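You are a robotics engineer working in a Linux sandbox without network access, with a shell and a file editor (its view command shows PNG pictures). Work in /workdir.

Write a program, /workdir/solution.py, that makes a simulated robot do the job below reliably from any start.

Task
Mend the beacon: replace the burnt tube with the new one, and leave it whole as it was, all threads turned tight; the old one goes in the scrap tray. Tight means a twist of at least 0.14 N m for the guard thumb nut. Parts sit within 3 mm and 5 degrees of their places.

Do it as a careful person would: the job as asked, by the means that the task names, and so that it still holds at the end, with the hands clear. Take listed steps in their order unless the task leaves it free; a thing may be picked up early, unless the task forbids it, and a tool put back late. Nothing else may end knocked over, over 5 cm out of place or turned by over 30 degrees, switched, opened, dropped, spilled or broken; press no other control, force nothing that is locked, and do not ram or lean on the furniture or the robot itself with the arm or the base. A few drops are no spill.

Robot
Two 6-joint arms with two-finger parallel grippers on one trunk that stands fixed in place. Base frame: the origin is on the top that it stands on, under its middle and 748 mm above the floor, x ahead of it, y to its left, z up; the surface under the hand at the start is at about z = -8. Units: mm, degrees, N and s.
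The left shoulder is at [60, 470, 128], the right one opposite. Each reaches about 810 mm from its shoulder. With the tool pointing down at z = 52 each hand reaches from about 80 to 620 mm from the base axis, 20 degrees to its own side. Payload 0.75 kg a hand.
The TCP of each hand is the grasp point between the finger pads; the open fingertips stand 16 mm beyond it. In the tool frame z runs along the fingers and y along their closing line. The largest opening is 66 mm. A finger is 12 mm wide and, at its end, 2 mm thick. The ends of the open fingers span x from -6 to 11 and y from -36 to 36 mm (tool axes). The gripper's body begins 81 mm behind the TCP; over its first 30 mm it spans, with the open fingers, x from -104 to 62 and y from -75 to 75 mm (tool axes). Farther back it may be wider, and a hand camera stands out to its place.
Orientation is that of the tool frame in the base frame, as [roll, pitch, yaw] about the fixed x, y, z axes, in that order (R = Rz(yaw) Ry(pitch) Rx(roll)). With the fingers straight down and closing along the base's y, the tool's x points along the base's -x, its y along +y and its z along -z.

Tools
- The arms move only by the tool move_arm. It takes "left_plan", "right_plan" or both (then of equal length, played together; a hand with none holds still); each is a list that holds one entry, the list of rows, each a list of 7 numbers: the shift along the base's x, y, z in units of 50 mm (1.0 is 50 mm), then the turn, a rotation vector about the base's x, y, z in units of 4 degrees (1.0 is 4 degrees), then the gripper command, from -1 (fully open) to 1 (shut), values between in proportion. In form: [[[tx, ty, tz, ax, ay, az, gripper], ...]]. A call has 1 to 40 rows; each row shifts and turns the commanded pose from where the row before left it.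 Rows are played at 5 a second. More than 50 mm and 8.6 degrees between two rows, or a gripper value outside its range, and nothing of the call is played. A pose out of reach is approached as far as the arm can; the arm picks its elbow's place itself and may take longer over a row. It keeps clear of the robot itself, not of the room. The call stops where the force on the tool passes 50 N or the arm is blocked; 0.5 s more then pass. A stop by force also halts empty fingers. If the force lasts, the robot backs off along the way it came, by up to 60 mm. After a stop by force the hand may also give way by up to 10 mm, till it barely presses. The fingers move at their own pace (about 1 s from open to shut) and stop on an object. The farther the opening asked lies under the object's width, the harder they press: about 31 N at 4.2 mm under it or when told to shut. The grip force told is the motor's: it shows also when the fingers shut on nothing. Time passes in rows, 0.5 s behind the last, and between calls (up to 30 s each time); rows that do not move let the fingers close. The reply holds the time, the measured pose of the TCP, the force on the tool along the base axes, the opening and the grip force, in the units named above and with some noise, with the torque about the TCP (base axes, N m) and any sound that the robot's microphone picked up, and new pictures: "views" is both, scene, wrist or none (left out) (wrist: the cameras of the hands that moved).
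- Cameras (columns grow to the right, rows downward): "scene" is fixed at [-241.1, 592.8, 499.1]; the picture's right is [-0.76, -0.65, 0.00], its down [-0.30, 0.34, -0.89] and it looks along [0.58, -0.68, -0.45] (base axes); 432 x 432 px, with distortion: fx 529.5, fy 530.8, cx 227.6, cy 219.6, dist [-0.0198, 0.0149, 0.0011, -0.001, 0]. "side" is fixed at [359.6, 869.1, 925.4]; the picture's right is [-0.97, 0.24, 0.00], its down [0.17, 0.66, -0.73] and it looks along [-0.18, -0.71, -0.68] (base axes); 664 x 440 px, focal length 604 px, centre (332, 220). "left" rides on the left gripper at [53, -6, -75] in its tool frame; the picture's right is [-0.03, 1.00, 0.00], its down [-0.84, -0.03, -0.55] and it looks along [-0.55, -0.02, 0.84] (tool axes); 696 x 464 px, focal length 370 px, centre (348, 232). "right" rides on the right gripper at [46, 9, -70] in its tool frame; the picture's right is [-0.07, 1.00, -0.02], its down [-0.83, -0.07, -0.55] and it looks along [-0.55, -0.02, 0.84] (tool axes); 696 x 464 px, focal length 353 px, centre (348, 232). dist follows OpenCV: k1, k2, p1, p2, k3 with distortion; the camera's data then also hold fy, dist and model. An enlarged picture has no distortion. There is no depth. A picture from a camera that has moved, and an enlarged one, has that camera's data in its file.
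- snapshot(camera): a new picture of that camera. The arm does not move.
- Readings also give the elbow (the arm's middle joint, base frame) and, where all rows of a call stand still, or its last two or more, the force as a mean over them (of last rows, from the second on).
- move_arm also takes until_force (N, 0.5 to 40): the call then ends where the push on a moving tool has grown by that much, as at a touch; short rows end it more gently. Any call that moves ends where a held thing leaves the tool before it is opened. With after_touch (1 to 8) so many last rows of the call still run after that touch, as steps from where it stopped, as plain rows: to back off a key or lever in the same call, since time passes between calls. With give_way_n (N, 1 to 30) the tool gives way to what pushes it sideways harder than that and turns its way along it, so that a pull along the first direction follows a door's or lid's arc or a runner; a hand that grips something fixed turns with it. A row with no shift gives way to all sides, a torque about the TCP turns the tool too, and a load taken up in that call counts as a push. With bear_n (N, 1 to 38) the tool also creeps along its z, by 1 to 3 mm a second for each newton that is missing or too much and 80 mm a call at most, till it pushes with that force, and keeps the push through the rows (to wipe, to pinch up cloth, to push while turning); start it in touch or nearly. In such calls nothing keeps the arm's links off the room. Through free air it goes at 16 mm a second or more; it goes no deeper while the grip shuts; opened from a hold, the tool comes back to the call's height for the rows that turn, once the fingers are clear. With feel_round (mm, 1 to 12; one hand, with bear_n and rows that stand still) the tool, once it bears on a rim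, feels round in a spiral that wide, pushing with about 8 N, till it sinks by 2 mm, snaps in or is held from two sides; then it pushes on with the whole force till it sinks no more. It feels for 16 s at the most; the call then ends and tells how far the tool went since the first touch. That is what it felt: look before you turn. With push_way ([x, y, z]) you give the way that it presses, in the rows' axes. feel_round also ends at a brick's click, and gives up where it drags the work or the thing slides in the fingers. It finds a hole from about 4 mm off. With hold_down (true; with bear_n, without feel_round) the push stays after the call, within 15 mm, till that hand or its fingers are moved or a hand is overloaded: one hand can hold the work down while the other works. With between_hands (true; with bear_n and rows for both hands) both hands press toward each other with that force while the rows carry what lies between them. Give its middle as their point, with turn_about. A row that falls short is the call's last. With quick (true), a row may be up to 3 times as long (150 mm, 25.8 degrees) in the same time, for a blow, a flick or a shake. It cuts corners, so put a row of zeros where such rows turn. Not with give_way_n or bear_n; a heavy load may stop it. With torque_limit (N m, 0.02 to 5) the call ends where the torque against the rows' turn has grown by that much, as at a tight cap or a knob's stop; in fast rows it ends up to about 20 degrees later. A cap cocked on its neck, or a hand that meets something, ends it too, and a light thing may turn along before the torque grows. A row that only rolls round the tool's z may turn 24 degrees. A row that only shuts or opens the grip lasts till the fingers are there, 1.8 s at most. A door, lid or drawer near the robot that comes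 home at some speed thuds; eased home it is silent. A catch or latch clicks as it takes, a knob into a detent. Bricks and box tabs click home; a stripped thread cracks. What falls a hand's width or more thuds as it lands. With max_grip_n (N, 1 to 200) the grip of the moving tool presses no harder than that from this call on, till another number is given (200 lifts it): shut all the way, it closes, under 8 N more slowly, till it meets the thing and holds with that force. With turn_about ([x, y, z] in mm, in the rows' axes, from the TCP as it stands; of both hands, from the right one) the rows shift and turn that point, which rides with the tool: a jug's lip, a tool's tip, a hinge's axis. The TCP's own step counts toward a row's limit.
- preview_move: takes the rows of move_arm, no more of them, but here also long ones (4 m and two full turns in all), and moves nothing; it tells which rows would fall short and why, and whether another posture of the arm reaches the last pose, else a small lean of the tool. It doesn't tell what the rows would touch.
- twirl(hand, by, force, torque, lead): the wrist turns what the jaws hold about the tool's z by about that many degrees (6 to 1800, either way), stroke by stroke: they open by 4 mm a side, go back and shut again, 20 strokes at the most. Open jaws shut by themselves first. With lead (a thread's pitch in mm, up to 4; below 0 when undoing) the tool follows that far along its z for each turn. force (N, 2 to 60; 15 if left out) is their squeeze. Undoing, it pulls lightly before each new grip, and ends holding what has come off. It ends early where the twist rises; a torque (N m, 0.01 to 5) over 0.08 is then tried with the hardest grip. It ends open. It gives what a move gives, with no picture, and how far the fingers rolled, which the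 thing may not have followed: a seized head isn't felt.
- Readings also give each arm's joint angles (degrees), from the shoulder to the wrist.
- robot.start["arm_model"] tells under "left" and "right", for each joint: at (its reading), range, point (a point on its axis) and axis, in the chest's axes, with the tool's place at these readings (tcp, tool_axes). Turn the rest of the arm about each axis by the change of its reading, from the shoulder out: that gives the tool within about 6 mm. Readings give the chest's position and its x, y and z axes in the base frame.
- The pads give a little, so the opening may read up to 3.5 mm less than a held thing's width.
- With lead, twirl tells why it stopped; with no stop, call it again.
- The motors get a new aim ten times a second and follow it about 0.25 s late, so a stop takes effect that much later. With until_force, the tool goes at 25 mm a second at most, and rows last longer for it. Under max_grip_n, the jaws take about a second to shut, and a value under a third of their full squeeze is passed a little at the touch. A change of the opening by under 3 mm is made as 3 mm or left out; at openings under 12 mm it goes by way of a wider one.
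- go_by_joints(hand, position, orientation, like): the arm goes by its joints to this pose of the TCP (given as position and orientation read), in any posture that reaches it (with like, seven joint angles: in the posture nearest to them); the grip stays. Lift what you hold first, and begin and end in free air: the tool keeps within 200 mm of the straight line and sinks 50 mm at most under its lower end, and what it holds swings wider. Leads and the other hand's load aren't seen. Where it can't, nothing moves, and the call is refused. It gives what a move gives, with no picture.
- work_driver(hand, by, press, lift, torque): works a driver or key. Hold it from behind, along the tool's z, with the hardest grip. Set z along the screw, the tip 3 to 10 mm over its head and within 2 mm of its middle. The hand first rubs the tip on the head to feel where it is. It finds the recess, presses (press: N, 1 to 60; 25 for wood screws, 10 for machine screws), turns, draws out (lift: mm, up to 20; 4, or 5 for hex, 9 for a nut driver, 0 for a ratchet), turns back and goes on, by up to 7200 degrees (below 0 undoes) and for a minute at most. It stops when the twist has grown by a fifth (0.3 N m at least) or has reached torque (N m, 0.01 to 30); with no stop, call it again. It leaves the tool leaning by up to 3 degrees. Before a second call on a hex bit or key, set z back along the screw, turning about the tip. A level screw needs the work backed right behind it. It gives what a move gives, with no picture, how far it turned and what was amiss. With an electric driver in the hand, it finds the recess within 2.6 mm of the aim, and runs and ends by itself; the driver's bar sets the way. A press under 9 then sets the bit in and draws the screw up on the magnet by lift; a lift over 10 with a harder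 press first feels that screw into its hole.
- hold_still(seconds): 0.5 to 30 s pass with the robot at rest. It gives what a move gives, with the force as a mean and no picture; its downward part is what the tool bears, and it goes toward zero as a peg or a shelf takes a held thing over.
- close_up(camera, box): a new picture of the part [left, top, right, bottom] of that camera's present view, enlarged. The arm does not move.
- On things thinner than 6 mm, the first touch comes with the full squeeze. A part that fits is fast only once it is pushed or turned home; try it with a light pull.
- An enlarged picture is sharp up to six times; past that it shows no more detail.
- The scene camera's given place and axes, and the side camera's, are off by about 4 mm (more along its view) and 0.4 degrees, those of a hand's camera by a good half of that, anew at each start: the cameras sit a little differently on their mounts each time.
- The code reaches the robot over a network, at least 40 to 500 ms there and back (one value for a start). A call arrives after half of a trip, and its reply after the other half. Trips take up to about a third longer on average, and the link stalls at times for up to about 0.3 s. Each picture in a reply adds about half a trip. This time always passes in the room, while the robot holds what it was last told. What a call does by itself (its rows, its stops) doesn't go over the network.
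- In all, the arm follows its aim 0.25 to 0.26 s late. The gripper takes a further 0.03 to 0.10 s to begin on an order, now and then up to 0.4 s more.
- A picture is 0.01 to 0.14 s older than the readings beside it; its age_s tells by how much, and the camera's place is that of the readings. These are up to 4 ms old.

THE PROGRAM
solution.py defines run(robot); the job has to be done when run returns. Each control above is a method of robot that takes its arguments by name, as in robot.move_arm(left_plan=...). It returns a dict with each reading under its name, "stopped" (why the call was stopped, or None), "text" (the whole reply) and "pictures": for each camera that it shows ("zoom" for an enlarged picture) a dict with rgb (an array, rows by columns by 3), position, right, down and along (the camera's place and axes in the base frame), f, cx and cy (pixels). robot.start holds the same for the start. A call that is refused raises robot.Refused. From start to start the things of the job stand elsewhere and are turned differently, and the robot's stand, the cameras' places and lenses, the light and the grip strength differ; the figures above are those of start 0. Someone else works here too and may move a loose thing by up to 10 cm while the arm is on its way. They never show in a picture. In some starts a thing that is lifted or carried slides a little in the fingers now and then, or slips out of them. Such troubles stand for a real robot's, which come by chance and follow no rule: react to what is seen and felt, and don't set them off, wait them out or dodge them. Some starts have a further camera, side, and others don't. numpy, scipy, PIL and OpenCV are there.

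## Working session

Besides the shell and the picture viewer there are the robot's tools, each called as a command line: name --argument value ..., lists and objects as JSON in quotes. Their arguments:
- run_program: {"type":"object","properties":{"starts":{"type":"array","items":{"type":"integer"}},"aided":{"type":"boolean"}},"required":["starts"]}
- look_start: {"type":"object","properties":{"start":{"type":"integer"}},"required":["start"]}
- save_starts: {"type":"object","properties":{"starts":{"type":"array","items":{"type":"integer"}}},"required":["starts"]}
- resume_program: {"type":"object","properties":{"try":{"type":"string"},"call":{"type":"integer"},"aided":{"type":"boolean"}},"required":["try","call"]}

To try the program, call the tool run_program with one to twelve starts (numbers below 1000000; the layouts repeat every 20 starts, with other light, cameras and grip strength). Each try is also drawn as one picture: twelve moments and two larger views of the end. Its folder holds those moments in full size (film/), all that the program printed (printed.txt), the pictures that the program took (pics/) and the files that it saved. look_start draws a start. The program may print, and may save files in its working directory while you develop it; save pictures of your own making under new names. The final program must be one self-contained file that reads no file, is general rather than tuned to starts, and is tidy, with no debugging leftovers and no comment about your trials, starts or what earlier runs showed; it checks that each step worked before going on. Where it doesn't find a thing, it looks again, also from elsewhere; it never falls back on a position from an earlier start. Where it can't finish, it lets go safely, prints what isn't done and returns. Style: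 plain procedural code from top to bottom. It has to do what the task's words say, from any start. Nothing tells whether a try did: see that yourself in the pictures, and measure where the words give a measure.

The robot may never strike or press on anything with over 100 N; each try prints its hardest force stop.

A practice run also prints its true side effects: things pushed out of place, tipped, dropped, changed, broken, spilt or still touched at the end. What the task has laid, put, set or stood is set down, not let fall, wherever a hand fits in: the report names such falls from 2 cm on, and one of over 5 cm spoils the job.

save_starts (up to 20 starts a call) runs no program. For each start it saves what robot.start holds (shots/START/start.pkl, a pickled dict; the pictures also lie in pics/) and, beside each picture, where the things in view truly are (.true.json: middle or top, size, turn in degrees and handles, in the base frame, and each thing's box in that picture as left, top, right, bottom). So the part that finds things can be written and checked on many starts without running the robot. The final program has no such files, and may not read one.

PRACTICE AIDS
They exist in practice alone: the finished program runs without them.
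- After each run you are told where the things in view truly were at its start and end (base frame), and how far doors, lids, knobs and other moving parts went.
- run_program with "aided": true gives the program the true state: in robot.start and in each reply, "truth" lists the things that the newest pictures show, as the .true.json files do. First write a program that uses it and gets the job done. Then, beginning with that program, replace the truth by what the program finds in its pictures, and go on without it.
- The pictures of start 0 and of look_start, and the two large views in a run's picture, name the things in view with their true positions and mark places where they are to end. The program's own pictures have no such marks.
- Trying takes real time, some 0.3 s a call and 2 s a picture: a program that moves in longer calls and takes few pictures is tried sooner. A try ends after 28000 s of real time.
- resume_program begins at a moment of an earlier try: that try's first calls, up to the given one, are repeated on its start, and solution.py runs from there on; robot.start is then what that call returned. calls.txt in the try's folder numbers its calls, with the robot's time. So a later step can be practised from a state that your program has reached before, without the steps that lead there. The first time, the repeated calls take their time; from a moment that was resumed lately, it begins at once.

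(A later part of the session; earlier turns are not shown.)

```bash
cd /workdir && cat src/p2* src/p3*
```

```text
# ------------------------------------------------------------------ shapes
# A shape is a list of convex solids and a list of creases. An edge is a row:
# point, direction, shade (1: lighter inside, -1: darker inside, 0: either).

def outline(corners, step=1.5, shade=0):
    corners = np.array(corners, float)
    sides = np.roll(corners, -1, axis=0) - corners
    run = np.r_[0, np.cumsum(norm(sides))]
    at = np.arange(step / 2, run[-1], step)
    i = np.searchsorted(run, at) - 1
    along = unit(sides[i])
    return np.c_[corners[i] + along * (at - run[i])[:, None], along, np.full(len(at), shade)]


def hoop(r, z, x=0, count=36):
    a = np.linspace(0, 2 * np.pi, count, endpoint=False)
    return np.c_[x + r * np.cos(a), r * np.sin(a), np.full(count, z)]


def circle(r, z, x=0, shade=0):
    return outline(hoop(r, z, x, 90), np.clip(r / 10, 1.2, 3), shade)


def solid(points, shade=0, step=1.5, seen=True, opaque=True):
    points = np.array(points, float)
    planes = np.unique(ConvexHull(points).equations.round(3), axis=0)
    return dict(points=points, planes=planes, shade=shade, step=step, seen=seen, opaque=opaque)


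def lathe(profile, x=0, **looks):
    return solid(np.vstack([hoop(r, z, x) for r, z in profile]), **looks)


def box(xs, ys, zs):
    return np.array([[x, y, z] for x in xs for y in ys for z in zs], float)


def slab(x, y, r, profile):
    """A block with round corners, given by how far its side steps in at each height."""
    corners = box((r - x, x - r), (r - y, y - r), (0,))
    return solid([c + point for c in corners for inset, z in profile
                  for point in hoop(r - inset, z, count=16) if (point * c > -1).all()], step=2.5)


STUDS = (60, -60)
#GEO
GEO=dict(L=79.68,W=50.58,H=29.16,r=5.82,rt=4.75,ib=0.07,sr=2.88,st=1.89,sz=21.7,br=7.69,bz=4.92,ri=34.41,rz=3.84,ay0=39.57,ay1=45.93,ax=4.62,fr=19.84,fz=3.1,tr=11.84,tz=19.01,gb=19.6,gr=20.13,gz=11.35,gi=12.26,gt=15.0,lb=22.7,lr=23.15,lz=56.5,lt=20.57,lh=60.15,df=32.89,dz=4.73,dr=27.14,d1=62.56,d2r=23.19,d2=70,d3r=8,d3=74.5,nr=10.36,nz=2.48,nh=13.3,ni=3.22,go=38.95,gn=28.32,gh=2.39,tw=10.72,tl=71.66,hr=3.4,kr=11.35,k0=76.43,k1=92.41)
def make_shapes(g):
    g=type('g',(),g)
    rim, tabs = circle(g.go, g.gh), outline([[g.tl,g.tw,g.gh],[-g.tl,g.tw,g.gh],[-g.tl,-g.tw,g.gh],[g.tl,-g.tw,g.gh]],2)
    return {
    "base": ([slab(g.L, g.W, g.r, [(g.rt, 0), (.3*g.rt, -.3*g.rt), (0, -g.rt), (g.ib, 3-g.H), (g.ib+.9, .9-g.H)])]
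             + [lathe([(g.sr, g.bz), (g.sr, g.sz - 1.3), (g.st, g.sz)], x, shade=1) for x in STUDS]
             + [lathe([(g.br, 0), (g.br, g.bz)], x, shade=-1) for x in STUDS],
             [circle(g.ri, g.rz, shade=-1), outline([[0, -g.ay0, 0], [-g.ax, -g.ay1, 0], [g.ax, -g.ay1, 0]], 1, 1)]),
    "tube": ([lathe([(g.fr, 0), (g.fr, g.fz)]), lathe([(g.tr, g.fz), (g.tr, g.tz - .8), (g.tr - .8, g.tz)]),
              lathe([(5, 19), (9.5, 26), (9.5, 47), (3, 50)], seen=False)], [circle(g.tr - .4, g.tz - .4)]),
    "ring": ([lathe([(g.gb, 0), (g.gr, g.gz), (g.gi, g.gt)])], [circle(g.gr, g.gz), circle(g.gi, g.gt)]),
    "lens": ([lathe([(g.lb, 0), (g.lr, 5), (g.lr, g.lz), (g.lt, g.lh)])], []),
    "dome": ([lathe([(g.df, g.dz - .1), (g.df, g.dz)]), lathe([(g.dr, g.dz), (g.dr, g.d1), (g.d2r, g.d2), (g.d3r, g.d3)])], []),
    "guard": ([lathe([(g.kr, g.k0), (g.kr, g.k1 - 1), (g.kr - 1, g.k1)]),
               lathe([(35, 3), (35, 70), (20, 80)], seen=False, opaque=False), lathe([(g.go, 0), (g.go, g.gh)], seen=False),
               solid(box((-g.tl, g.tl), (-g.tw, g.tw), (0, g.gh)), seen=False)],
              [rim[abs(rim[:, 1]) > 9.3], tabs[abs(tabs[:, 0]) > 38], circle(g.gn, g.gh), circle(g.hr, g.gh, 60), circle(g.hr, g.gh, -60), circle(g.kr-.4, g.k1-.4)]),
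    "tray": ([solid(box((-75, 75), (-59, 59), (0, 39)))], []),
    "nut": ([lathe([(g.nr, g.nz), (g.nr, g.nh)], step=1)], [circle(g.nr, g.nh), circle(g.ni, g.nh)]),
    }
SHAPES = make_shapes(GEO)
#END
BLOCK = SHAPES["base"][0][0]
BASE_HEIGHT = 34
SEAT = {"tube": 0, "ring": 3.1, "lens": 0, "dome": 0, "guard": 5, "nut": 7.2}  # over the base's top
NOTHING = dict(p=np.zeros(3), R=np.eye(3), size=1, shape=([], []))
HAND_POINTS = np.vstack([  # the rail and the two camera brackets
    box((-19, 0, 19), np.linspace(-76, 76, 11), (-75,)),
    box((42, 62), (-15, 0, 15), (-72, -95)),
    box((-104, -80, -55), (-25, 0, 25), (-100, -125, -150))])


def finger_sections(width):
    """The corners of one finger at its tip, its middle and its root."""
    sections = (box((-1.7, 8.35), (0, 1.66), (16,)), box((-17.5, 17.7), (4.2, 21.3), (-30,)),
                box((-29, 29), (5, 28), (-40, -60)))
    return [corners + [0, width / 2 + 0.25, 0] for corners in sections]


def fingers(p, R, width):
    tip, middle, root = finger_sections(width)
    solids = [solid(np.vstack([middle, end]) * [1, side, 1], shade=-1, seen=end is tip)
              for side in (1, -1) for end in (tip, root)]
    return dict(p=p, R=R, size=1, shape=(solids, []))


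def thing(kind, p, R):
    return dict(kind=kind, p=np.array(p, float), R=R, size=S["size"], shape=SHAPES[kind])


def to_world(t, points):
    return t["p"] + np.asarray(points) @ t["R"].T * t["size"]


def to_local(t, points):
    return (points - t["p"]) @ t["R"] / t["size"]


def along_with(t, other, p, R):
    """The pose that is to another thing as (p, R) is to t."""
    return to_world(other, to_local(t, p)), other["R"] @ t["R"].T @ R


def seated(kind, x=0):
    """A part in its place on the base."""
    return thing(kind, to_world(S["base"], [x, 0, SEAT[kind]]), S["base"]["R"])


def assembly(parts):
    """The shape of the base with parts, given as (kind, x), in their places."""
    solids, creases = map(list, SHAPES["base"])
    for kind, x in parts:
        at = np.array([x, 0, SEAT[kind]])
        for s in SHAPES[kind][0]:
            planes = np.c_[s["planes"][:, :3], s["planes"] @ np.r_[-at, 1]]
            solids.append(dict(s, points=s["points"] + at, planes=planes))
        creases += [crease + np.r_[at, 0, 0, 0, 0] for crease in SHAPES[kind][1]]
    return solids, creases


# ---------------------------------------------------------------- pictures

def aim_camera(view, errors):
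    """Give a view the camera's true pose."""
    p, R = corrected(view["hand"], view["read"], errors)
    view["C"] = p + R @ (view["mount"][0] + errors[9:12])
    view["R"] = R @ turn(errors[12:15]) @ view["mount"][1]
    view["fingers"] = dict(view["fingers"], p=p, R=R)
    return view


def look(hand):
    picture = call("snapshot", camera=hand)["pictures"][hand]
    p, R = read_pose(hand)
    axes = np.array([picture["right"], picture["down"], picture["along"]]).T
    view = dict(hand=hand, read=(p, R), fingers=fingers(p, R, opening(hand)),
                mount=(R.T @ (picture["position"] - p), R.T @ Rotation.from_matrix(axes).as_matrix()),
                image=cv2.GaussianBlur(picture["rgb"].astype(np.float32), (0, 0), 0.8),
                f=picture["f"], centre=np.array([picture["cx"], picture["cy"]]) - 0.5)
    return aim_camera(view, S["errors"][hand])


def project(view, points):
    seen = (points - view["C"]) @ view["R"]
    return seen[..., :2] / np.maximum(seen[..., 2:], 1e-3) * view["f"] + view["centre"]


def at_height(view, pixel, z):
    ray = view["R"] @ np.r_[(pixel - view["centre"]) / view["f"], 1]
    return view["C"] + ray * (z - view["C"][2]) / ray[2]


def in_view(view, pixels):
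    return ((pixels > 2) & (pixels < np.array(view["image"].shape[1::-1]) - 3)).all(-1)


def sample(image, pixels):
    """The image's values at any array of pixels."""
    flat = np.zeros((pixels.size // 2048 + 1, 1024, 2), np.float32)
    flat.flat[:pixels.size] = pixels.clip(-9, 9999).ravel()
    values = cv2.remap(image, flat, None, cv2.INTER_LINEAR, borderMode=cv2.BORDER_REPLICATE)
    values = values.reshape((-1,) + image.shape[2:])[:pixels.size // 2]
    return values.reshape(pixels.shape[:-1] + image.shape[2:])


def hues(view):
    """Red over green and green over blue, as logarithms."""
    return -np.diff(np.log(cv2.GaussianBlur(view["image"], (0, 0), 1) + 8))


def bare_table(view):
    """1 where the picture has the table's colour."""
    if "table" not in view:
        alike = norm(hues(view) - S["table hue"][view["hand"]]) < 0.085
        light = view["image"].mean(-1)
        alike &= light > 45
        alike &= light > 0.5 * np.median(light[alike] if alike.any() else 0)
        view["table"] = cv2.medianBlur(alike.astype(np.uint8), 5).astype(np.float32)
    return view["table"]


def plain(view):
    """Where the picture is white or grey."""
    return norm(hues(view) - S["table hue"][view["hand"]] - [0.16, 0.14]) < 0.13


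def redness(view):
    hue = hues(view) - S["table hue"][view["hand"]]
    return np.float32((hue[..., 0] > 0.6) & (hue[..., 1] < 0.6))


def blobs(mask, least):
    """The pixels of each patch in a mask, the largest first."""
    count, labels, stats, _ = cv2.connectedComponentsWithStats(mask.astype(np.uint8))
    order = sorted(range(1, count), key=lambda i: -stats[i, cv2.CC_STAT_AREA])
    return [np.argwhere(labels == i)[:, ::-1] for i in order if stats[i, cv2.CC_STAT_AREA] > least]


# ---------------------------------------------------------- fitting shapes

def hidden(t, points, camera, margin):
    """Which points a thing hides from a camera."""
    points, camera = to_local(t, points), to_local(t, camera)
    result = np.zeros(len(points), bool)
    for s in t["shape"][0]:
        if s["opaque"]:
            a = points @ s["planes"][:, :3].T + s["planes"][:, 3] - margin
            b = s["planes"] @ np.r_[camera, 1] - margin
            crossing = a / np.where(abs(a - b) < 1e-9, 1e-9, a - b)
            enters = np.where(a > b, crossing, 0).max(1, initial=0)
            result |= enters < np.where(a <= b, crossing, 1).min(1, initial=1)
    return result


def edges(view, t, others=()):
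    """The edges of a thing that a view should show."""
    solids, creases = t["shape"]
    camera, found = to_local(t, view["C"]), list(creases)
    for s in solids:
        if s["seen"]:
            ahead = unit(s["points"].mean(0) - camera)
            across = unit(np.cross(ahead, [0.6, 0.1, 0.2]))
            seen = (s["points"] - camera) @ np.array([across, np.cross(ahead, across), ahead]).T
            flat = (1000 * seen[:, :2] / np.maximum(seen[:, 2:], 1)).astype(np.float32)
            rim = cv2.convexHull(flat, clockwise=True, returnPoints=False)[:, 0]
            found.append(outline(s["points"][rim], s["step"], s["shade"]))
    E = np.vstack(found)
    E = np.c_[to_world(t, E[:, :3]), E[:, 3:6] @ t["R"].T, E[:, 6]]
    E = E[~hidden(t, E[:, :3], view["C"], -0.3)]
    for other in others:
        E = E[~hidden(other, E[:, :3], view["C"], 0.7)]
    return E


def shown(view, t):
    """The share of a thing's edges that is in the picture and clear of the fingers."""
    pixels = project(view, edges(view, t, [view["fingers"]])[:, :3])
    return in_view(view, pixels).sum() / max(len(edges(view, t)), 1)


def edge_pixels(view, E):
    pixels = project(view, E[:, :3])
    along = unit(project(view, E[:, :3] + 0.2 * E[:, 3:6]) - pixels)
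    return pixels, along[:, ::-1] * [-1, 1]


def match_edges(view, E, reach):
    """For each edge point: itself, its pixel and normal, the way to the picture's edge, a weight."""
    E = E[in_view(view, project(view, E[:, :3]))]
    pixels, normals = edge_pixels(view, E)
    steps = np.arange(-reach - 1.5, reach + 1.6, 0.5)
    across = pixels[:, None] + steps[:, None] * normals[:, None]
    along = (normals[:, ::-1] * [1.5, -1.5])[:, None]
    profile = sum(sample(view["image"], across + k * along) for k in (-1, 0, 1)) / 3
    change = profile[:, 2:] - profile[:, :-2]
    slope, steps = norm(change), steps[2:-2]
    before, here, after = slope[:, :-2], slope[:, 1:-1], slope[:, 2:]
    peak = (here >= before) & (here > after) & (change[:, 1:-1].sum(-1) * E[:, 6:] <= 0)
    merit = peak * np.sqrt(np.clip(here - 3, 0, 40)) * np.exp(-(steps / reach) ** 2)
    best = np.arange(len(E)), merit.argmax(1)
    found = merit[best] > 0
    finer = 0.25 * (before - after)[best] / np.minimum((before - 2 * here + after)[best], -1e-6)
    weights = np.clip((here[best] - 3) / 6, 0, 1) * found
    return E[:, :3], pixels, normals, steps[best[1]] + finer * found, weights


def robust_step(J, misses, weights, spread, x, sigma):
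    """A least-squares step that discounts stray edges and keeps x within about sigma."""
    step = np.zeros(len(x))
    for _ in range(4):
        w = 0.3 * weights / (spread + (misses - J @ step) ** 2 / spread) ** 2
        step = np.linalg.solve(J.T @ (J * w[:, None]) + np.diag(1 / sigma ** 2),
                               J.T @ (w * misses) - x / sigma ** 2)
    return step


def moved(t, x):
    return dict(t, p=t["p"] + x[:3], R=turn(x[3:6]) @ t["R"])


def fit(views, t, sigma, others=(), reaches=(6, 4, 3, 2, 2)):
    """Shift and turn a thing, by about sigma, onto its edges. "match" is the share found."""
    sigma, x = np.maximum(sigma, 1e-3), np.zeros(6)
    for reach in reaches:
        now, rows = moved(t, x), []
        for view in views:
            E = edges(view, now, [*others, view["fingers"]])
            points, _, normals, misses, weights = match_edges(view, E, reach)
            seen = (points - view["C"]) @ view["R"]
            slope = np.c_[normals, -(normals * seen[:, :2]).sum(1) / seen[:, 2]]
            slope = slope * view["f"] / seen[:, 2:] @ view["R"].T
            rows.append(np.c_[slope, np.radians(np.cross(points - now["p"], slope)), misses, weights])
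        rows = np.vstack(rows)
        J, misses, weights = rows[:, :6], rows[:, 6], rows[:, 7]
        step = robust_step(J, misses, weights, reach / 2, x, sigma)
        x += step
    return dict(moved(t, x), match=weights @ (abs(misses - J @ step) < 1) / max(len(rows), 40))


def edge_field(view):
    """The direction of the edges round each pixel, as a doubled angle."""
    if "field" not in view:
        gx, gy = cv2.Sobel(view["image"], -1, 1, 0) / 8, cv2.Sobel(view["image"], -1, 0, 1) / 8
        xx, xy, yy = (gx * gx).sum(2), (gx * gy).sum(2), (gy * gy).sum(2)
        field = np.dstack([xx - yy, 2 * xy]) / (xx + yy + 30)[..., None]
        view["field"] = cv2.GaussianBlur(field, (0, 0), 1.5)
    return view["field"]


def search(view, guesses, span, sigma, others=(), tries=4):
    """Slide each guess over a span in x, y and z, and fit the likeliest places."""
    step = 3 * norm(guesses[0]["p"] - view["C"]) / view["f"]
    ticks = [np.arange(-int(s / step), int(s / step) + 1) * step for s in span]
    shifts = np.stack(np.meshgrid(*ticks), -1).reshape(-1, 3)
    likely = []
    for t in guesses:
        E = edges(view, t, others)
        E = E[::max(1, len(E) // 90)]
        nx, ny = edge_pixels(view, E)[1].T
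        pixels = project(view, E[:, :3] + shifts[:, None])
        agreement = (sample(edge_field(view), pixels) * np.c_[nx * nx - ny * ny, 2 * nx * ny]).sum(-1)
        score = (agreement * in_view(view, pixels)).sum(1) / max(len(E), 1)
        for _ in range(tries):
            best = shifts[score.argmax()]
            likely.append((score.max(), dict(t, p=t["p"] + best)))
            score[norm(shifts - best) < 2.5 * step] = -1
    likely.sort(key=lambda pair: -pair[0])
    return max((fit([view], t, sigma, others) for _, t in likely[:tries]), key=lambda t: t["match"])


def spun(t, angles):
    return [dict(t, R=yawed(angle) @ t["R"]) for angle in angles]


def raised(t, by):
    return dict(t, p=t["p"] + UP * by)
```

```bash
cd /workdir && cat src/p4*
```

```text
# --------------------------------------------------- the table and its map

CELL = 5
GRID = np.stack(np.meshgrid(np.arange(-200, 700, CELL), np.arange(-650, 700, CELL), 0.0,
                            indexing="ij"), -1)[:, :, 0]
HOME = {"left": np.array([330.0, 380, 330]), "right": np.array([310.0, -330, 330])}


def table_height():
    return S["level"] - BASE_HEIGHT * S["size"]


def cells(points):
    index = np.round((points[..., :2] - GRID[0, 0, :2]) / CELL).astype(int)
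    return np.clip(index, 0, np.array(GRID.shape[:2]) - 1)


def body(t):
    return to_world(t, np.vstack([s["points"] for s in t["shape"][0]]))


def footprint(points):
    """The cells under a convex body."""
    rim = cv2.convexHull(cells(points)[:, ::-1].astype(np.int32))
    return cv2.fillConvexPoly(np.zeros(GRID.shape[:2], np.uint8), rim, 1) > 0


def distance_from(mask):
    return ndimage.distance_transform_edt(~mask) * CELL


def carve(views):
    """Map the heights of all that is not known by name: what hides the bare table is solid."""
    heights = np.full(GRID.shape[:2], 300.0)
    paper = np.zeros(GRID.shape[:2])
    for view in views:
        for z in range(288, -1, -12):
            pixels = project(view, GRID + UP * (table_height() + z))
            empty = in_view(view, pixels) & (sample(bare_table(view), pixels) > 0.9)
            heights[empty] = np.minimum(heights[empty], z)
        vote = (view["image"].mean(-1) > 60) * np.where(plain(view), 1, -1)
        paper += in_view(view, pixels) * sample(vote.astype(np.float32), pixels)
    depth = np.zeros(GRID.shape[1])
    for i in range(cells(np.array([150, 0]))[0], len(GRID)):  # the leaflet leans back from its foot
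        depth = (depth + CELL) * (heights[i] > 0)
        heights[i] = np.minimum(heights[i], np.where(paper[i] > 0, 20, 140) + 1.6 * depth)
    heights = ndimage.median_filter(heights, 3)
    heights[(GRID[..., 0] < 30) & (abs(GRID[..., 1]) < 350)] = 0  # open air behind the table
    for t in S["things"].values():
        heights[distance_from(footprint(body(t))) < 18] = 0
    S["fixed"] = heights


def height_map(but=()):
    """How high things stand over the table, leaving out those named."""
    heights = S["fixed"].copy()
    x, y = GRID[..., 0], GRID[..., 1]
    heights[np.hypot(x, y) < 60] = 110  # the mast's foot
    heights[(x < 25) & (abs(y) < 30)] = 600  # and its pole
    for name, t in S["things"].items():
        for s in t["shape"][0] if name not in but else ():
            points = to_world(t, s["points"])
            under = footprint(points)
            heights[under] = np.maximum(heights[under], points[:, 2].max() - table_height())
    return heights


def hand_points(p, R, width):
    """Points all over the hand, but for its fingertips."""
    tip, middle, root = finger_sections(width)
    finger = np.vstack([*np.linspace(tip, middle, 7)[1:], root])
    return p + np.vstack([finger, finger * [1, -1, 1], HAND_POINTS]) @ R.T


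def crowding(heights, p, R, width):
    """0 where the hand has room to spare, growing as it comes near things or into them."""
    points = hand_points(p, R, width)
    total = 0
    for spread, weight in ((0, 1), (8, 0.3), (18, 0.05)):
        near = (points + hoop(spread, 0, count=6)[:, None]).reshape(-1, 3)
        depth = heights[tuple(cells(near).T)] + table_height() + 5 - near[:, 2]
        total += weight * np.clip(depth.max(), 0, 20)
    return total


def facing(target, R, distance):
    """Where the TCP has to be for its camera to show a target clear of the fingers."""
    return target - R @ (np.array([50, 0, -73]) + distance * np.array([-0.36, 0, 0.93]))


def survey(shift=0):
    """Look over the whole table from above with both hands."""
    for hand in HANDS:
        p, R = pose(hand)
        move(hand, [p[0] - 20, p[1], 330], R)
    views = []
    for hand, side in zip(HANDS, (1, -1)):
        for x, y, lean in ((320, 200, 10), (210, 110, 10), (90, 100, 0), (90, 170, 22), (220, 240, 15)):
            move(hand, [x, side * (y + shift), 330], down(180, -lean), 45)
            views.append(look(hand))
        move(hand, HOME[hand], down(180), 45)
        views.append(look(hand))
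        seen = np.vstack([hues(v)[v["image"].mean(-1) > 60] for v in views if v["hand"] == hand])
        counts = ndimage.gaussian_filter(np.histogram2d(*seen.T, 100, [[-1, 1], [-1, 1]])[0], 1)
        common = np.argwhere((counts == ndimage.maximum_filter(counts, 7)) & (counts > 0.2 * counts.max()))
        S["table hue"][hand] = min(common, key=sum) / 50 - 0.99  # the bluest common colour
    return views


# ------------------------------------------------------------- calibration

def whole_beacon(p, R):
    return dict(thing("base", p, R), shape=assembly(S["fitted"]))


def sight_beacon(views):
    """Find the whole beacon by its amber dome; give the views that agree on it, each with its fit."""
    found = []
    for view in views:
        hue = hues(view)
        amber = ndimage.binary_closing((hue[..., 0] > 0.3) & (hue[..., 1] > 0.7), iterations=4)
        for blob in blobs(amber, 400)[:3]:
            guess = whole_beacon(at_height(view, blob.mean(0), 75) - UP * 45, np.eye(3))
            t = search(view, spun(guess, range(-180, 0, 9)), [20, 20, 0], [9, 9, 15, 3, 3, 5],
                       [view["fingers"]])
            if t["match"] > 0.5 and shown(view, t) > 0.4:
                found.append((view, t))
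    if not found:
        return []
    best = max(found, key=lambda pair: pair[1]["match"] * shown(*pair))[1]
    found = [(view, t if t["R"][:, 0] @ best["R"][:, 0] > 0 else dict(t, R=t["R"] @ yawed(180)))
             for view, t in found]
    return [(view, t) for view, t in found
            if norm(t["p"] - best["p"]) < 90 and t["R"][:, 0] @ best["R"][:, 0] > 0.97]


def calibrate(sightings):
    """Find both arms' errors, and the beacon's place and size, from views of it and of the fingers."""
    def unpack(x):
        base = dict(whole_beacon(x[30:33], yawed(x[33])), size=1 + x[34])
        return dict(left=x[:15], right=x[15:30]), base

    def misses(x, pairs):
        errors, base = unpack(x)
        result = []
        for view, on_base, points, targets, normals, _ in pairs:
            aim_camera(view, errors[view["hand"]])
            pixels = project(view, to_world(base if on_base else view["fingers"], points))
            result.append(((targets - pixels) * normals).sum(1))
        return np.concatenate(result)

    arm_sigma = [1.5, 1.5, 1.5, 3, 3, 3, 1, 1, 1, 2.2, 2.2, 2.2, 0.2, 0.2, 0.2]
    sigma = np.array(arm_sigma * 2 + [1e4, 1e4, 1e4, 1e4, 0.03])
    x = np.r_[np.zeros(30), sightings[-1][1]["p"], heading(sightings[-1][1]["R"][:, 0]), 0]
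    fits = [(view, True, dict(t)) for view, t in sightings]
    for view in S["finger views"]:
        fits.append((view, False, fit([dict(view, fingers=NOTHING)], view["fingers"], [3, 3, 3, 0, 0, 0],
                                      reaches=(14, 10, 6, 4, 3, 2))))
    for reach, spreads in ((3, (50, 10, 3, 1)), (3, (1, 1)), (2, (0.7, 0.7))):
        pairs = []
        for view, on_base, t in fits:
            E = edges(view, t, [view["fingers"]] * on_base)
            points, pixels, normals, way, weights = match_edges(view, E, reach)
            pairs.append((view, on_base, to_local(t, points), pixels + normals * way[:, None], normals, weights))
        weights = np.concatenate([pair[-1] for pair in pairs])
        for spread in spreads:
            now = misses(x, pairs)
            J = np.array([now - misses(x + nudge, pairs) for nudge in np.eye(len(x)) / 1000]).T * 1000
            x += robust_step(J, now, weights * max(spread, 1) ** 2, spread, x, sigma)
        left = misses(x, pairs)
        errors, base = unpack(x)
        fits = [(view, on_base, base if on_base else view["fingers"]) for view, on_base, _ in fits]
    S.update(errors=errors, size=base["size"], base=base, level=base["p"][2])
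    S["things"]["base"] = base
    return np.mean(abs(left[weights > 0]) < 1)


def close_sightings(hand, count):
    """See the beacon from near by, in postures as unlike one another as there is room for."""
    heights, target = height_map(), S["base"]["p"] + UP * 20
    home = heading(SHOULDER[hand] - target)
    turns = [leaning(lean, home + side) @ down(yaw) for lean in (0, 15, 30, 45)
             for side in (-60, -30, 0, 30, 60) for yaw in home + np.arange(-100, 101, 25)]
    poses = [(facing(target, R, distance), R) for R in turns for distance in (215, 270)]
    poses = [(p, R) for p, R in poses if p[2] > target[2] + 125
             and strain(hand, p, R) == 0 and crowding(heights, p, R, 66) == 0]
    postures = np.array([joints_for(hand, *pair) for pair in poses]).reshape(-1, 6) * [1, 2, 2, 1.5, 1.5, 0.6]
    chosen = [postures[:, 1].argmax()] if poses else []
    while 0 < len(chosen) < count:
        chosen.append(norm(postures[:, None] - postures[chosen]).min(1).argmax())
    sightings = []
    for i in sorted(set(chosen), key=lambda i: postures[i, 5]):
        if not sightings:
            move(hand, (poses[i][0] + HOME[hand] * [1, 1, 1.3]) / 2, down(180), 45)
        move(hand, *poses[i], 40)
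        view = look(hand)
        t = search(view, [S["base"]], [20, 20, 0], [9, 9, 9, 3, 3, 3], [view["fingers"]])
        sightings.append((view, t))
    move(hand, (pose(hand)[0] + HOME[hand] * [1, 1, 1.3]) / 2, down(180), 45)
    move(hand, HOME[hand], down(180), 45)
    return [(view, t) for view, t in sightings if t["match"] > 0.45]


def take_bearings():
    """Survey the table, calibrate the arms on the beacon and give the views."""
    views = survey()
    sightings = sight_beacon(views)
    if not sightings:
        views += survey(60)
        sightings = sight_beacon(views)
    if not sightings:
        raise RuntimeError("the beacon was not found")
    S["finger views"] = views[2::3]
    calibrate(sightings)
    carve([aim_camera(view, S["errors"][view["hand"]]) for view in views])
    sightings = [(view, S["base"]) for view, _ in sightings]
    S["main"] = min(HANDS, key=lambda hand: norm(SHOULDER[hand] - S["base"]["p"]))
    for hand in HANDS:
        closer = close_sightings(hand, 6 if hand == S["main"] else 4)
        sightings += closer
        views += [view for view, _ in closer]
    if calibrate(sightings) < 0.6:
        raise RuntimeError("the views of the beacon do not agree")
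    arrow = [sum(sample(view["image"], project(view, to_world(S["base"], [0, y, 0]))).sum()
                 for view, _ in sightings) for y in (-43.5, 43.5)]
    if arrow[1] > arrow[0]:  # the base's -y is the side with the white arrow
        S["base"]["R"] = S["base"]["R"] @ yawed(180)
    return [aim_camera(view, S["errors"][view["hand"]]) for view in views]
```

```bash
cd /workdir && cat src/p5*
```

```text
# ------------------------------------------------------------ holding parts

# For each part: the fingertips' height on it, its width there, the squeeze.
GRIPS = {"guard": (79.5, 22.7, 25), "dome": (46, 54.3, 15), "lens": (36, 46.3, 15),
         "ring": (4, 40.3, 15), "nut": (6, 20.7, 20), "tube": (7, 23.7, 20)}


def holds(hand, kind):
    return -4.5 < opening(hand) - GRIPS[kind][1] * S["size"] < 2.5


def gap_for(kind):
    return min(66, GRIPS[kind][1] * S["size"] + (9 if kind == "nut" else 14))


def carried(hand):
    """The thing in a hand, where it is now."""
    (p, R), t = pose(hand), S["held"][hand]
    return dict(t, p=p + R @ t["p"], R=R @ t["R"])


def note_hold(hand, t, hand_pose=None):
    p, R = hand_pose or pose(hand)
    S["held"][hand] = dict(t, p=R.T @ (t["p"] - p), R=R.T @ t["R"])


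def begin_hold(hand, name, t, hand_pose=None):
    """The fingers have taken a round thing and brought its axis into the plane between them."""
    S["things"].pop(name, None)
    note_hold(hand, dict(t, name=name), hand_pose)
    t = S["held"][hand]
    axis, waist = t["R"][:, 2], UP * (GRIPS[t["kind"]][0] + 5)
    gripped = to_world(t, waist) * [1, 0, 1]
    t["R"] = turn(np.degrees(np.cross(axis, unit(axis * [1, 0, 1])))) @ t["R"]
    t["p"] = t["p"] + gripped - to_world(t, waist)


def watch_hold(hand):
    """Break off if the fingers have lost their part, and note where that was."""
    if hand in S["held"] and opening(hand) < 0.6 * GRIPS[S["held"][hand]["kind"]][1]:
        t = carried(hand)
        del S["held"][hand]
        S["things"][t["name"]] = resting(t["kind"], t["p"])[0]
        raise Slipped


def measure_hold(hand, view):
    """See how the part lies in the fingers now."""
    t = carried(hand)
    swivel = 3 * (t["kind"] == "guard")
    seen = fit([view], t, [2, 2, 2, 0.5, 0.5, swivel])
    if seen["match"] < 0.8:
        waist, R = to_world(t, UP * (GRIPS[t["kind"]][0] + 5)), pose(hand)[1]
        tips = [turn(R[:, 1] * angle) for angle in range(-12, 13, 4)]
        guesses = [dict(t, p=waist + tip @ (t["p"] - waist), R=tip @ t["R"]) for tip in tips]
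        slid = search(view, guesses, [5, 5, 6], [2, 2, 2, 2, 2, swivel], [view["fingers"]], 8)
        seen = slid if slid["match"] > seen["match"] + 0.15 else seen
    if seen["match"] > 0.35:
        note_hold(hand, t["kind"] == "tube" and by_stripe(view, seen) or seen)


def pose_to_put(hand, goal):
    """The hand's pose that brings what it holds to a goal."""
    R = goal["R"] @ S["held"][hand]["R"].T
    return goal["p"] - R @ S["held"][hand]["p"], R


def pose_to_take(t):
    """The hand's pose on an upright part, with the camera on the part's -y side."""
    R = t["R"] @ down(-90)
    return to_world(t, UP * GRIPS[t["kind"]][0]) - R @ TIP, R


def travel(hand, p, R):
    """Go to a pose, no higher than it takes to clear all that is on the way."""
    heights = ndimage.maximum_filter(height_map(), 5) + table_height()
    points = np.vstack([hand_points(0, np.eye(3), opening(hand)), TIP])
    if hand in S["held"]:
        points = np.vstack([points, body(S["held"][hand])])
    start, start_R = pose(hand)
    level = min(start[2], p[2])
    for at, q in zip(np.linspace(start, p, 25), np.linspace(joints(hand), joints_for(hand, p, R), 25)):
        there = at + points @ chain(hand, q)[1].T
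        needed = at[2] + (heights[tuple(cells(there).T)] - there[:, 2]).max() + 10
        level = max(level, min(needed, table_height() + 240))
    stages = [(np.r_[start[:2], level], start_R)] * int(level > start[2] + 3)
    stages += [(np.r_[p[:2], level], R)] * int(level > p[2] + 3) + [(p, R)]
    step = 12 if crowding(S["fixed"], p, R, opening(hand)) > 10 else 30
    for stage in stages:
        stopped = move(hand, *stage, step) or ""
        if "left the tool" in stopped:
            stopped = move(hand, *stage, step) or ""
        if stopped and "out of reach" not in stopped:
            raise RuntimeError("an arm met something on its way")
        mend_aim(hand, lead_of(hand))


def go_home(hand):
    if norm(pose(hand)[0] - HOME[hand]) > 30:
        travel(hand, HOME[hand], down(180))


def take_turn(hand, width):
    """Clear the table's middle for one hand, and open it."""
    go_home("right" if hand == "left" else "left")
    if S["width"][hand] != width:
        grip(hand, width)


def close_on(hand, name, t, p, R):
    """Go down to a thing and grip it; tell whether the fingers have it."""
    above = (pose(hand)[0] - p) @ UP
    settle(hand, p + UP * above, R, 2, 3)
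    lower(hand, p + UP * 8, R, 12)
    short = lower(hand, p, R)
    if short < 5:
        settle(hand, p + UP * short, R, 1.2, 3)
        grip(hand, 0, GRIPS[t["kind"]][2])
        if holds(hand, t["kind"]):
            begin_hold(hand, name, t)
            return True
    let_go(hand, t)
    return False


def let_go(hand, t):
    """Open the fingers round a thing and rise clear of it."""
    S["held"].pop(hand, None)
    ease(hand)
    grip(hand, gap_for(t["kind"]))
    p, R = pose(hand)
    move(hand, p + UP * 12, R, 6)
    move(hand, np.r_[p[:2], body(t)[:, 2].max() + 45], R)


def parking_place(hand):
    """A clear place for the part in a hand, near the beacon and out of the hands' way."""
    heights, kind = height_map(), S["held"][hand]["kind"]
    top = body(thing(kind, np.zeros(3), np.eye(3)))[:, 2].max()
    by_tube = norm(GRID - S["things"].get("new tube", S["base"])["p"]) < 0.7 * top
    room = distance_from((heights > 0) | (GRID[..., 0] < 20) | (S["ceiling"] < top + 15) | by_tube)
    spare = room - GRIPS[kind][1] / 2 - 30 * (kind == "guard")
    cost = norm(GRID - S["base"]["p"]) - 4 * np.minimum(spare, 35) + 1e4 * (spare < 12)
    cost += 0.5 * abs(norm((GRID - SHOULDER[hand])[..., :2]) - 370)
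    best = (np.inf, None)
    for i in np.argsort(cost[::3, ::3], axis=None)[:250]:
        place, spent = GRID[::3, ::3].reshape(-1, 3)[i] + UP * table_height(), cost[::3, ::3].flat[i]
        for yaw in (0, 30, -30, 60, -60, 90, -90) if spent < best[0] else ():
            t = thing(kind, place, yawed(heading(carried(hand)["R"][:, 0]) + yaw))
            p, R = pose_to_put(hand, t)
            trouble = strain(hand, p, R) + strain(hand, p + UP * 70, R) + crowding(heights, p, R, gap_for(kind))
            trouble += max(0, 15 - room[tuple(cells(body(t)).T)].min())
            best = min(best, (spent + 50 * trouble + 0.3 * abs(yaw), t), key=lambda pair: pair[0])
    return best[1]


def set_down(hand, goal):
    """Stand what the hand holds on the table."""
    p, R = pose_to_put(hand, goal)
    travel(hand, p + UP * 22, R)
    measure_hold(hand, look(hand))
    p, R = pose_to_put(hand, goal)
    lower(hand, p + UP * 6, R, 8)
    lower(hand, p - UP * 2, R, 2.5)
    t = carried(hand)
    S["things"][t["name"]] = dict(goal, p=np.r_[t["p"][:2], goal["p"][2]])
    let_go(hand, t)


# ------------------------------------------------------------ finding things

# How a part can rest on the table: its tilt and the height of its origin.
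RESTS = {"tube": ((103, 20.1), (0, 11.3), (37, 12))}
LEAST_MATCH = 0.55


def set_fitted(parts):
    S["fitted"] = parts
    S["base"] = S["things"]["base"] = dict(S["base"], shape=assembly(parts))


def follow_base(view, others=(), span=15):
    """Bring the base's place up to date; tell whether the view shows it."""
    others = [*others, *map(carried, S["held"])]
    sigma = [3, 3, 0.7 if view["hand"] == S["main"] else 3, 0, 0, 3]
    guess = dict(S["base"], p=np.r_[S["base"]["p"][:2], S["level"]])
    t = fit([view], guess, sigma, others)
    if t["match"] < 0.7:
        turns = 6 * np.arange(-(span // 9), span // 9 + 1)
        elsewhere = search(view, spun(guess, turns), [span, span, 0], sigma, others)
        t = elsewhere if elsewhere["match"] > t["match"] + 0.1 else t
    if t["match"] > 0.45:
        S["base"] = S["things"]["base"] = t
    return t["match"] > 0.45


def outlooks(hand, target, distance):
    """Poses that show a target, the easiest first."""
    heights, home = height_map(), heading(SHOULDER[hand] - target)
    found = []
    for yaw in (0, 60, -60, 120, -120):
        turns = [leaning(lean, home) @ down(home + yaw) for lean in (0, 15, -15, 30, 45)]
        poses = [(facing(target, R, distance + more), R) for more in (0, 50) for R in turns]
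        costs = [strain(hand, p, R) + crowding(heights, p - UP * 10, R, 66) for p, R in poses]
        found.append((min(costs), poses[np.argmin(costs)]))
    found.sort(key=lambda pair: pair[0])
    return [outlook for cost, outlook in found if cost < found[0][0] + 3]


def find_base(hand):
    for outlook in outlooks(hand, S["base"]["p"], 340):
        travel(hand, *outlook)
        if follow_base(look(hand), span=120):
            return
    raise RuntimeError("the beacon's base was not found")


def approach_base(hand, p, R, top=0):
    """Hover clear above the beacon, over a pose on it, and see where the beacon is now."""
    before = S["base"]
    hanging = pose(hand)[0][2] - body(carried(hand))[:, 2].min() if hand in S["held"] else 16
    level = max(body(before)[:, 2].max(), top) + hanging + 16
    for _ in range(3):
        travel(hand, *along_with(before, S["base"], np.r_[p[:2], level], R))
        view = look(hand)
        if follow_base(view):
            return view
        find_base(hand)
    raise RuntimeError("the beacon's base was not found")


def sight_on_beacon(hand, kind, x, grasp):
    """The part as it is seen in its seat or caught above it, or None."""
    take_turn(hand, gap_for(kind))
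    view = approach_base(hand, *grasp(seated(kind, x)), body(seated(kind, x))[:, 2].max())
    t = seated(kind, x)
    sigma = [1.5, 1.5, 1.5, 1, 1, 2 * (kind == "guard")]
    for height in [0, 3, 6] if kind == "nut" else [0]:
        seen = fit([view], raised(t, height), sigma)
        if seen["match"] > LEAST_MATCH + 0.05:
            return seen
    guesses = [raised(t, height) for height in np.arange(0, CATCHES[kind][0][0] + 3, 3)]
    seen = search(view, guesses, [6, 6, 0], [2, 2, 3, 3, 3, sigma[5]])
    return seen if seen["match"] > LEAST_MATCH - 0.05 else None


def resting(kind, place, over=0):
    """The ways in which a part may rest at a place on the table, or at a height over it."""
    guesses = []
    for angle, height in RESTS.get(kind, ((0, 0),)):
        t = thing(kind, np.r_[place[:2], table_height() + (over + height) * S["size"]], turn([0, angle, 0]))
        guesses += spun(t, range(0, 360, 15) if angle else range(0, 180, 10) if kind == "guard" else [0])
    return guesses


def sigma_for(t):
    return [4, 4, 1.5, 3, 3, 8] if tilt(t["R"]) > 5 else [4, 4, 1.5, 0.3, 0.3, 8 * (t["kind"] == "guard")]


def table_round(view, place, radius):
    """The share of a circle that shows the bare table."""
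    return sample(bare_table(view), project(view, place + hoop(radius, 0))).mean()


def sight_tube(views):
    """The new tube: a small white thing on the bare table. Or None."""
    found = []
    for view in views:
        table, light = bare_table(view), view["image"].mean(-1)
        white = plain(view) & (light > 0.9 * (light * table).sum() / (table.sum() + 1))
        for blob in blobs(ndimage.binary_opening(white, iterations=2), 60):
            place = at_height(view, blob.mean(0), table_height() + 18)
            pixel = norm(place - view["C"]) / view["f"]
            if len(blob) * pixel ** 2 < 3500 and table_round(view, place, 42) > 0.45 and pixel < 2:
                t = search(view, resting("tube", place), [14, 14, 0], [4, 4, 1.5, 0.3, 0.3, 8])
                found.append(dict(t, merit=t["match"] * shown(view, t)))
    return max(found, default=None,
               key=lambda t: sum(u["merit"] ** 4 for u in found if norm(u["p"] - t["p"]) < 20) + t["merit"])


def sight_tray(views):
    """The scrap tray: the rectangle that covers the most red and the least bare table. Or None."""
    red, clear = np.zeros((2,) + GRID.shape[:2], np.float32)
    for view in views:
        pixels = project(view, GRID + UP * (table_height() + 22))
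        red += in_view(view, pixels) * sample(redness(view), pixels)
        clear += in_view(view, pixels) * sample(bare_table(view), pixels)
    evidence = (red - clear) / np.maximum(red + clear, 1)
    offsets, best = GRID[:41, :41] - GRID[20, 20], (0.2, None)
    for yaw in range(0, 180, 10):
        inside = np.float32((abs(offsets @ yawed(yaw)) <= [72, 56, 1]).all(-1))
        score = cv2.filter2D(evidence, -1, cv2.blur(inside, (3, 3))) / inside.sum()
        place = GRID.reshape(-1, 3)[score.argmax()] + UP * table_height()
        best = max(best, (score.max(), dict(thing("tray", place, yawed(yaw)), size=1)), key=lambda pair: pair[0])
    return best[1]


def see(view, t):
    """The thing as the view shows it near its last place, or None."""
    others = [u for u in S["things"].values() if norm(u["p"] - t["p"]) > 40]
    turns = (0, -15, 15) if sigma_for(t)[5] else (0,)
    seen = search(view, spun(t, turns), [15, 15, 0], sigma_for(t), others)
    return seen if seen["match"] > LEAST_MATCH else None


def scour(view, name, radius):
    """The likeliest sighting of a loose part within a radius of its last place, or None."""
    t, found = S["things"][name], []
    parts = [u for key, u in S["things"].items() if key not in (name, "base", "tray")]
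    open_table = distance_from(S["fixed"] == 0) < 12
    steps = 60 * np.arange(-round(radius / 60), round(radius / 60) + 1)
    for place in t["p"] + box(steps, steps, (0,)):
        on_base = (abs(to_local(S["base"], place)[:2]) < [110, 80]).all()
        if norm(place - t["p"]) < radius + 30 and norm(place - view["C"]) < 520 and in_view(view, project(view, place)):
            for over in (0, BASE_HEIGHT)[:1 + on_base]:
                guesses = resting(t["kind"], place, over)
                u = search(view, guesses, [32, 32, 0], sigma_for(guesses[0]), tries=3)
                free = ((abs(to_local(S["base"], u["p"])[:2]) < [80, 50]).all() if over
                        else open_table[tuple(cells(u["p"]))]
                        and table_round(view, u["p"], GRIPS[t["kind"]][1] / 2 + 22) > 0.3)
                if free and u["match"] > LEAST_MATCH and all(norm(u["p"] - v["p"]) > 17 for v in parts):
                    found.append(u)
    return max(found, default=None, key=lambda u: u["match"] * shown(view, u) ** 0.5)


def look_closely(hand, name):
    t = S["things"][name]
    travel(hand, *outlooks(hand, body(t).mean(0), 200)[0])
    view = look(hand)
    return see(view, t) or scour(view, name, 0)


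def find(hand, name):
    """Look for a loose part where it was, then round there, then all over the table."""
    last = S["things"][name]
    take_turn(hand, 66)
    seen = look_closely(hand, name)
    for outlook in outlooks(hand, last["p"], 330)[:3] + [None]:
        if seen:
            break
        travel(hand, *outlook or (HOME[hand], down(180)))
        views = [look(hand)] if outlook else survey()
        hints = filter(None, [scour(view, name, 150 if outlook else 600) for view in views])
        for hint in sorted(hints, key=lambda t: -t["match"])[:5]:
            S["things"][name] = hint
            seen = seen or look_closely(hand, name)
        S["things"][name] = last
    if not seen:
        raise RuntimeError(f"the {name} was not found")
    S["things"][name] = seen
    return seen


# ------------------------------------------------ taking off and putting on

# The heights over its seat at which a part can catch on its way down, and at which it is past that.
CATCHES = {"guard": [(68, 50), (16.7, 0)], "dome": [(60, 45), (3.9, 0)], "lens": [(50, 40), (18, 0)],
           "ring": [(47, 38), (16, 0)], "nut": [(14.5, 6.6)], "tube": [(11.3, 7)]}


def take(hand, name, grasp):
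    """Pick up a standing part, turning the hand about it if that gives more room; tell whether that worked."""
    t, heights = S["things"][name], height_map(but=[name])
    take_turn(hand, gap_for(t["kind"]))

    def effort(yaw):
        p, R = grasp(*spun(t, [yaw]))
        return strain(hand, p, R) + crowding(heights, p, R, gap_for(t["kind"])) + abs(yaw) / 30

    yaw = min(range(-180, 180, 15), key=effort)
    p, R = grasp(*spun(t, [yaw]))
    travel(hand, np.r_[p[:2], body(t)[:, 2].max() + 36], R)
    seen = see(look(hand), t)
    if not seen:
        return False
    turned, = spun(seen, [yaw])
    if not close_on(hand, name, seen if t["kind"] in ("tube", "guard") else turned, *grasp(turned)):
        return False
    rise(hand, 25, 10)
    return True


def lift_off(hand, name, t):
    """Grip a part on the beacon and lift it clear; tell whether that worked."""
    p, R = pose_to_take(dict(t, R=S["base"]["R"]))
    if not close_on(hand, name, t, p, R):
        return False
    set_fitted([part for part in S["fitted"] if part[0] != name])
    lower(hand, p + UP * 20, R, 7, UP)
    lower(hand, p + UP * (CATCHES[name][0][0] + 12) * S["size"], R, 20, UP)
    return True


def take_off(hand, name, x=0, grasp=pose_to_take, loosen=lift_off):
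    """Take a part off the beacon and park it; if it falls on the way, pick it up again."""
    kind = name.split()[-1]
    for _ in range(6):
        try:
            t = sight_on_beacon(hand, kind, x, grasp)
            if not t and name in S["things"]:
                set_fitted([part for part in S["fitted"] if part != (kind, x)])
                find(hand, name)
                taken = take(hand, name, grasp)
            else:
                taken = loosen(hand, name, t or seated(kind, x))
            if taken:
                set_down(hand, parking_place(hand))
                S["things"][name] = see(look(hand), S["things"][name]) or find(hand, name)
                return
        except Slipped:
            grip(hand, gap_for(kind))
            rise(hand, 30)
    raise RuntimeError(f"the {name} did not come off")


def line_up(hand, kind, height, x, aside):
    """Bring a part down to just over a height above its seat; give the pose that seats it."""
    p, R = pose_to_put(hand, seated(kind, x))
    move(hand, p + UP * (height + (28 if kind == "nut" else 10)), R, 15)  # a nut would hide its stud
    view = look(hand)
    measure_hold(hand, view)
    follow_base(view)
    p, R = pose_to_put(hand, seated(kind, x))
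    p = p + aside
    for attempt in range(8):  # joints at rest move in jerks, so a miss is mended by coming down anew
        move(hand, *by_wrist(hand, p + UP * (height + 10), R), 12)
        lower(hand, p + UP * (height + 2.5), R, 2.5)
        askew = turn_vector(R @ pose(hand)[1].T) * [0.3, 0.3, 1 if kind == "guard" else 0.1]
        if max(norm(miss(hand, p, R)[:2]), norm(askew)) < 0.55 + 0.05 * attempt + 0.8 * (height > 30):
            break
    return p, R


def sink(hand, p, R, height):
    """Lower a part to a height above its seat; tell whether it is then seen to be about there."""
    if lower(hand, p + UP * (height - 2), R, 2.5) > 5 and S["held"][hand]["kind"] == "nut":
        play(hand, [row(hand)] * 2, bear_n=3, feel_round=4, push_way=[0, 0, -1])
        mend_aim(hand, S["play"][hand].mean(0))
    measure_hold(hand, look(hand))
    t = carried(hand)
    return t["p"][2] < seated(t["kind"])["p"][2] + height + 2.2 and norm(miss(hand, p, R)[:2]) < 8


def seat(hand, kind, x):
    """Lower the part in the hand onto the beacon, past all that it could catch on."""
    approach_base(hand, *pose_to_put(hand, seated(kind, x)))
    S["heard"] = ""
    for catch, past in np.array(CATCHES[kind]) * S["size"]:
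        for aside in [0, 0, *hoop(1, 0, count=4), *hoop(2, 0, count=6)]:
            if sink(hand, *line_up(hand, kind, catch, x, aside), past):
                break
            ease(hand)
            rise(hand, 10, 7)
        else:
            return False
    if kind == "tube":
        push_home(hand)
    return True


def put_on(hand, name, x=0, grasp=pose_to_take):
    """Fetch a part and set it in its seat, until it is seen to sit there."""
    kind = name.split()[-1]
    known = kind != "tube"
    for _ in range(7):
        if not known and kind == "tube":
            ready_tube()
        elif not known:
            find(hand, name)
        known = False
        try:
            if not take(hand, name, grasp):
                continue
            if not seat(hand, kind, x):
                set_down(hand, standing_place(hand) if kind == "tube" else parking_place(hand))
                continue
            S["things"][name] = carried(hand)
            let_go(hand, S["things"][name])
        except Slipped:
            rise(hand, 30)
        t = sight_on_beacon(hand, kind, x, grasp)
        if t:
            S["things"][name], known = t, True
            off = t["p"] - seated(kind, x)["p"]
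            if norm(off[:2]) < 3 and off[2] < (9 if kind == "nut" else 2.8) and tilt(t["R"]) < 5:
                del S["things"][name]
                set_fitted(S["fitted"] + [(kind, x)])
                return
    raise RuntimeError(f"the {name} could not be put in its seat")
```

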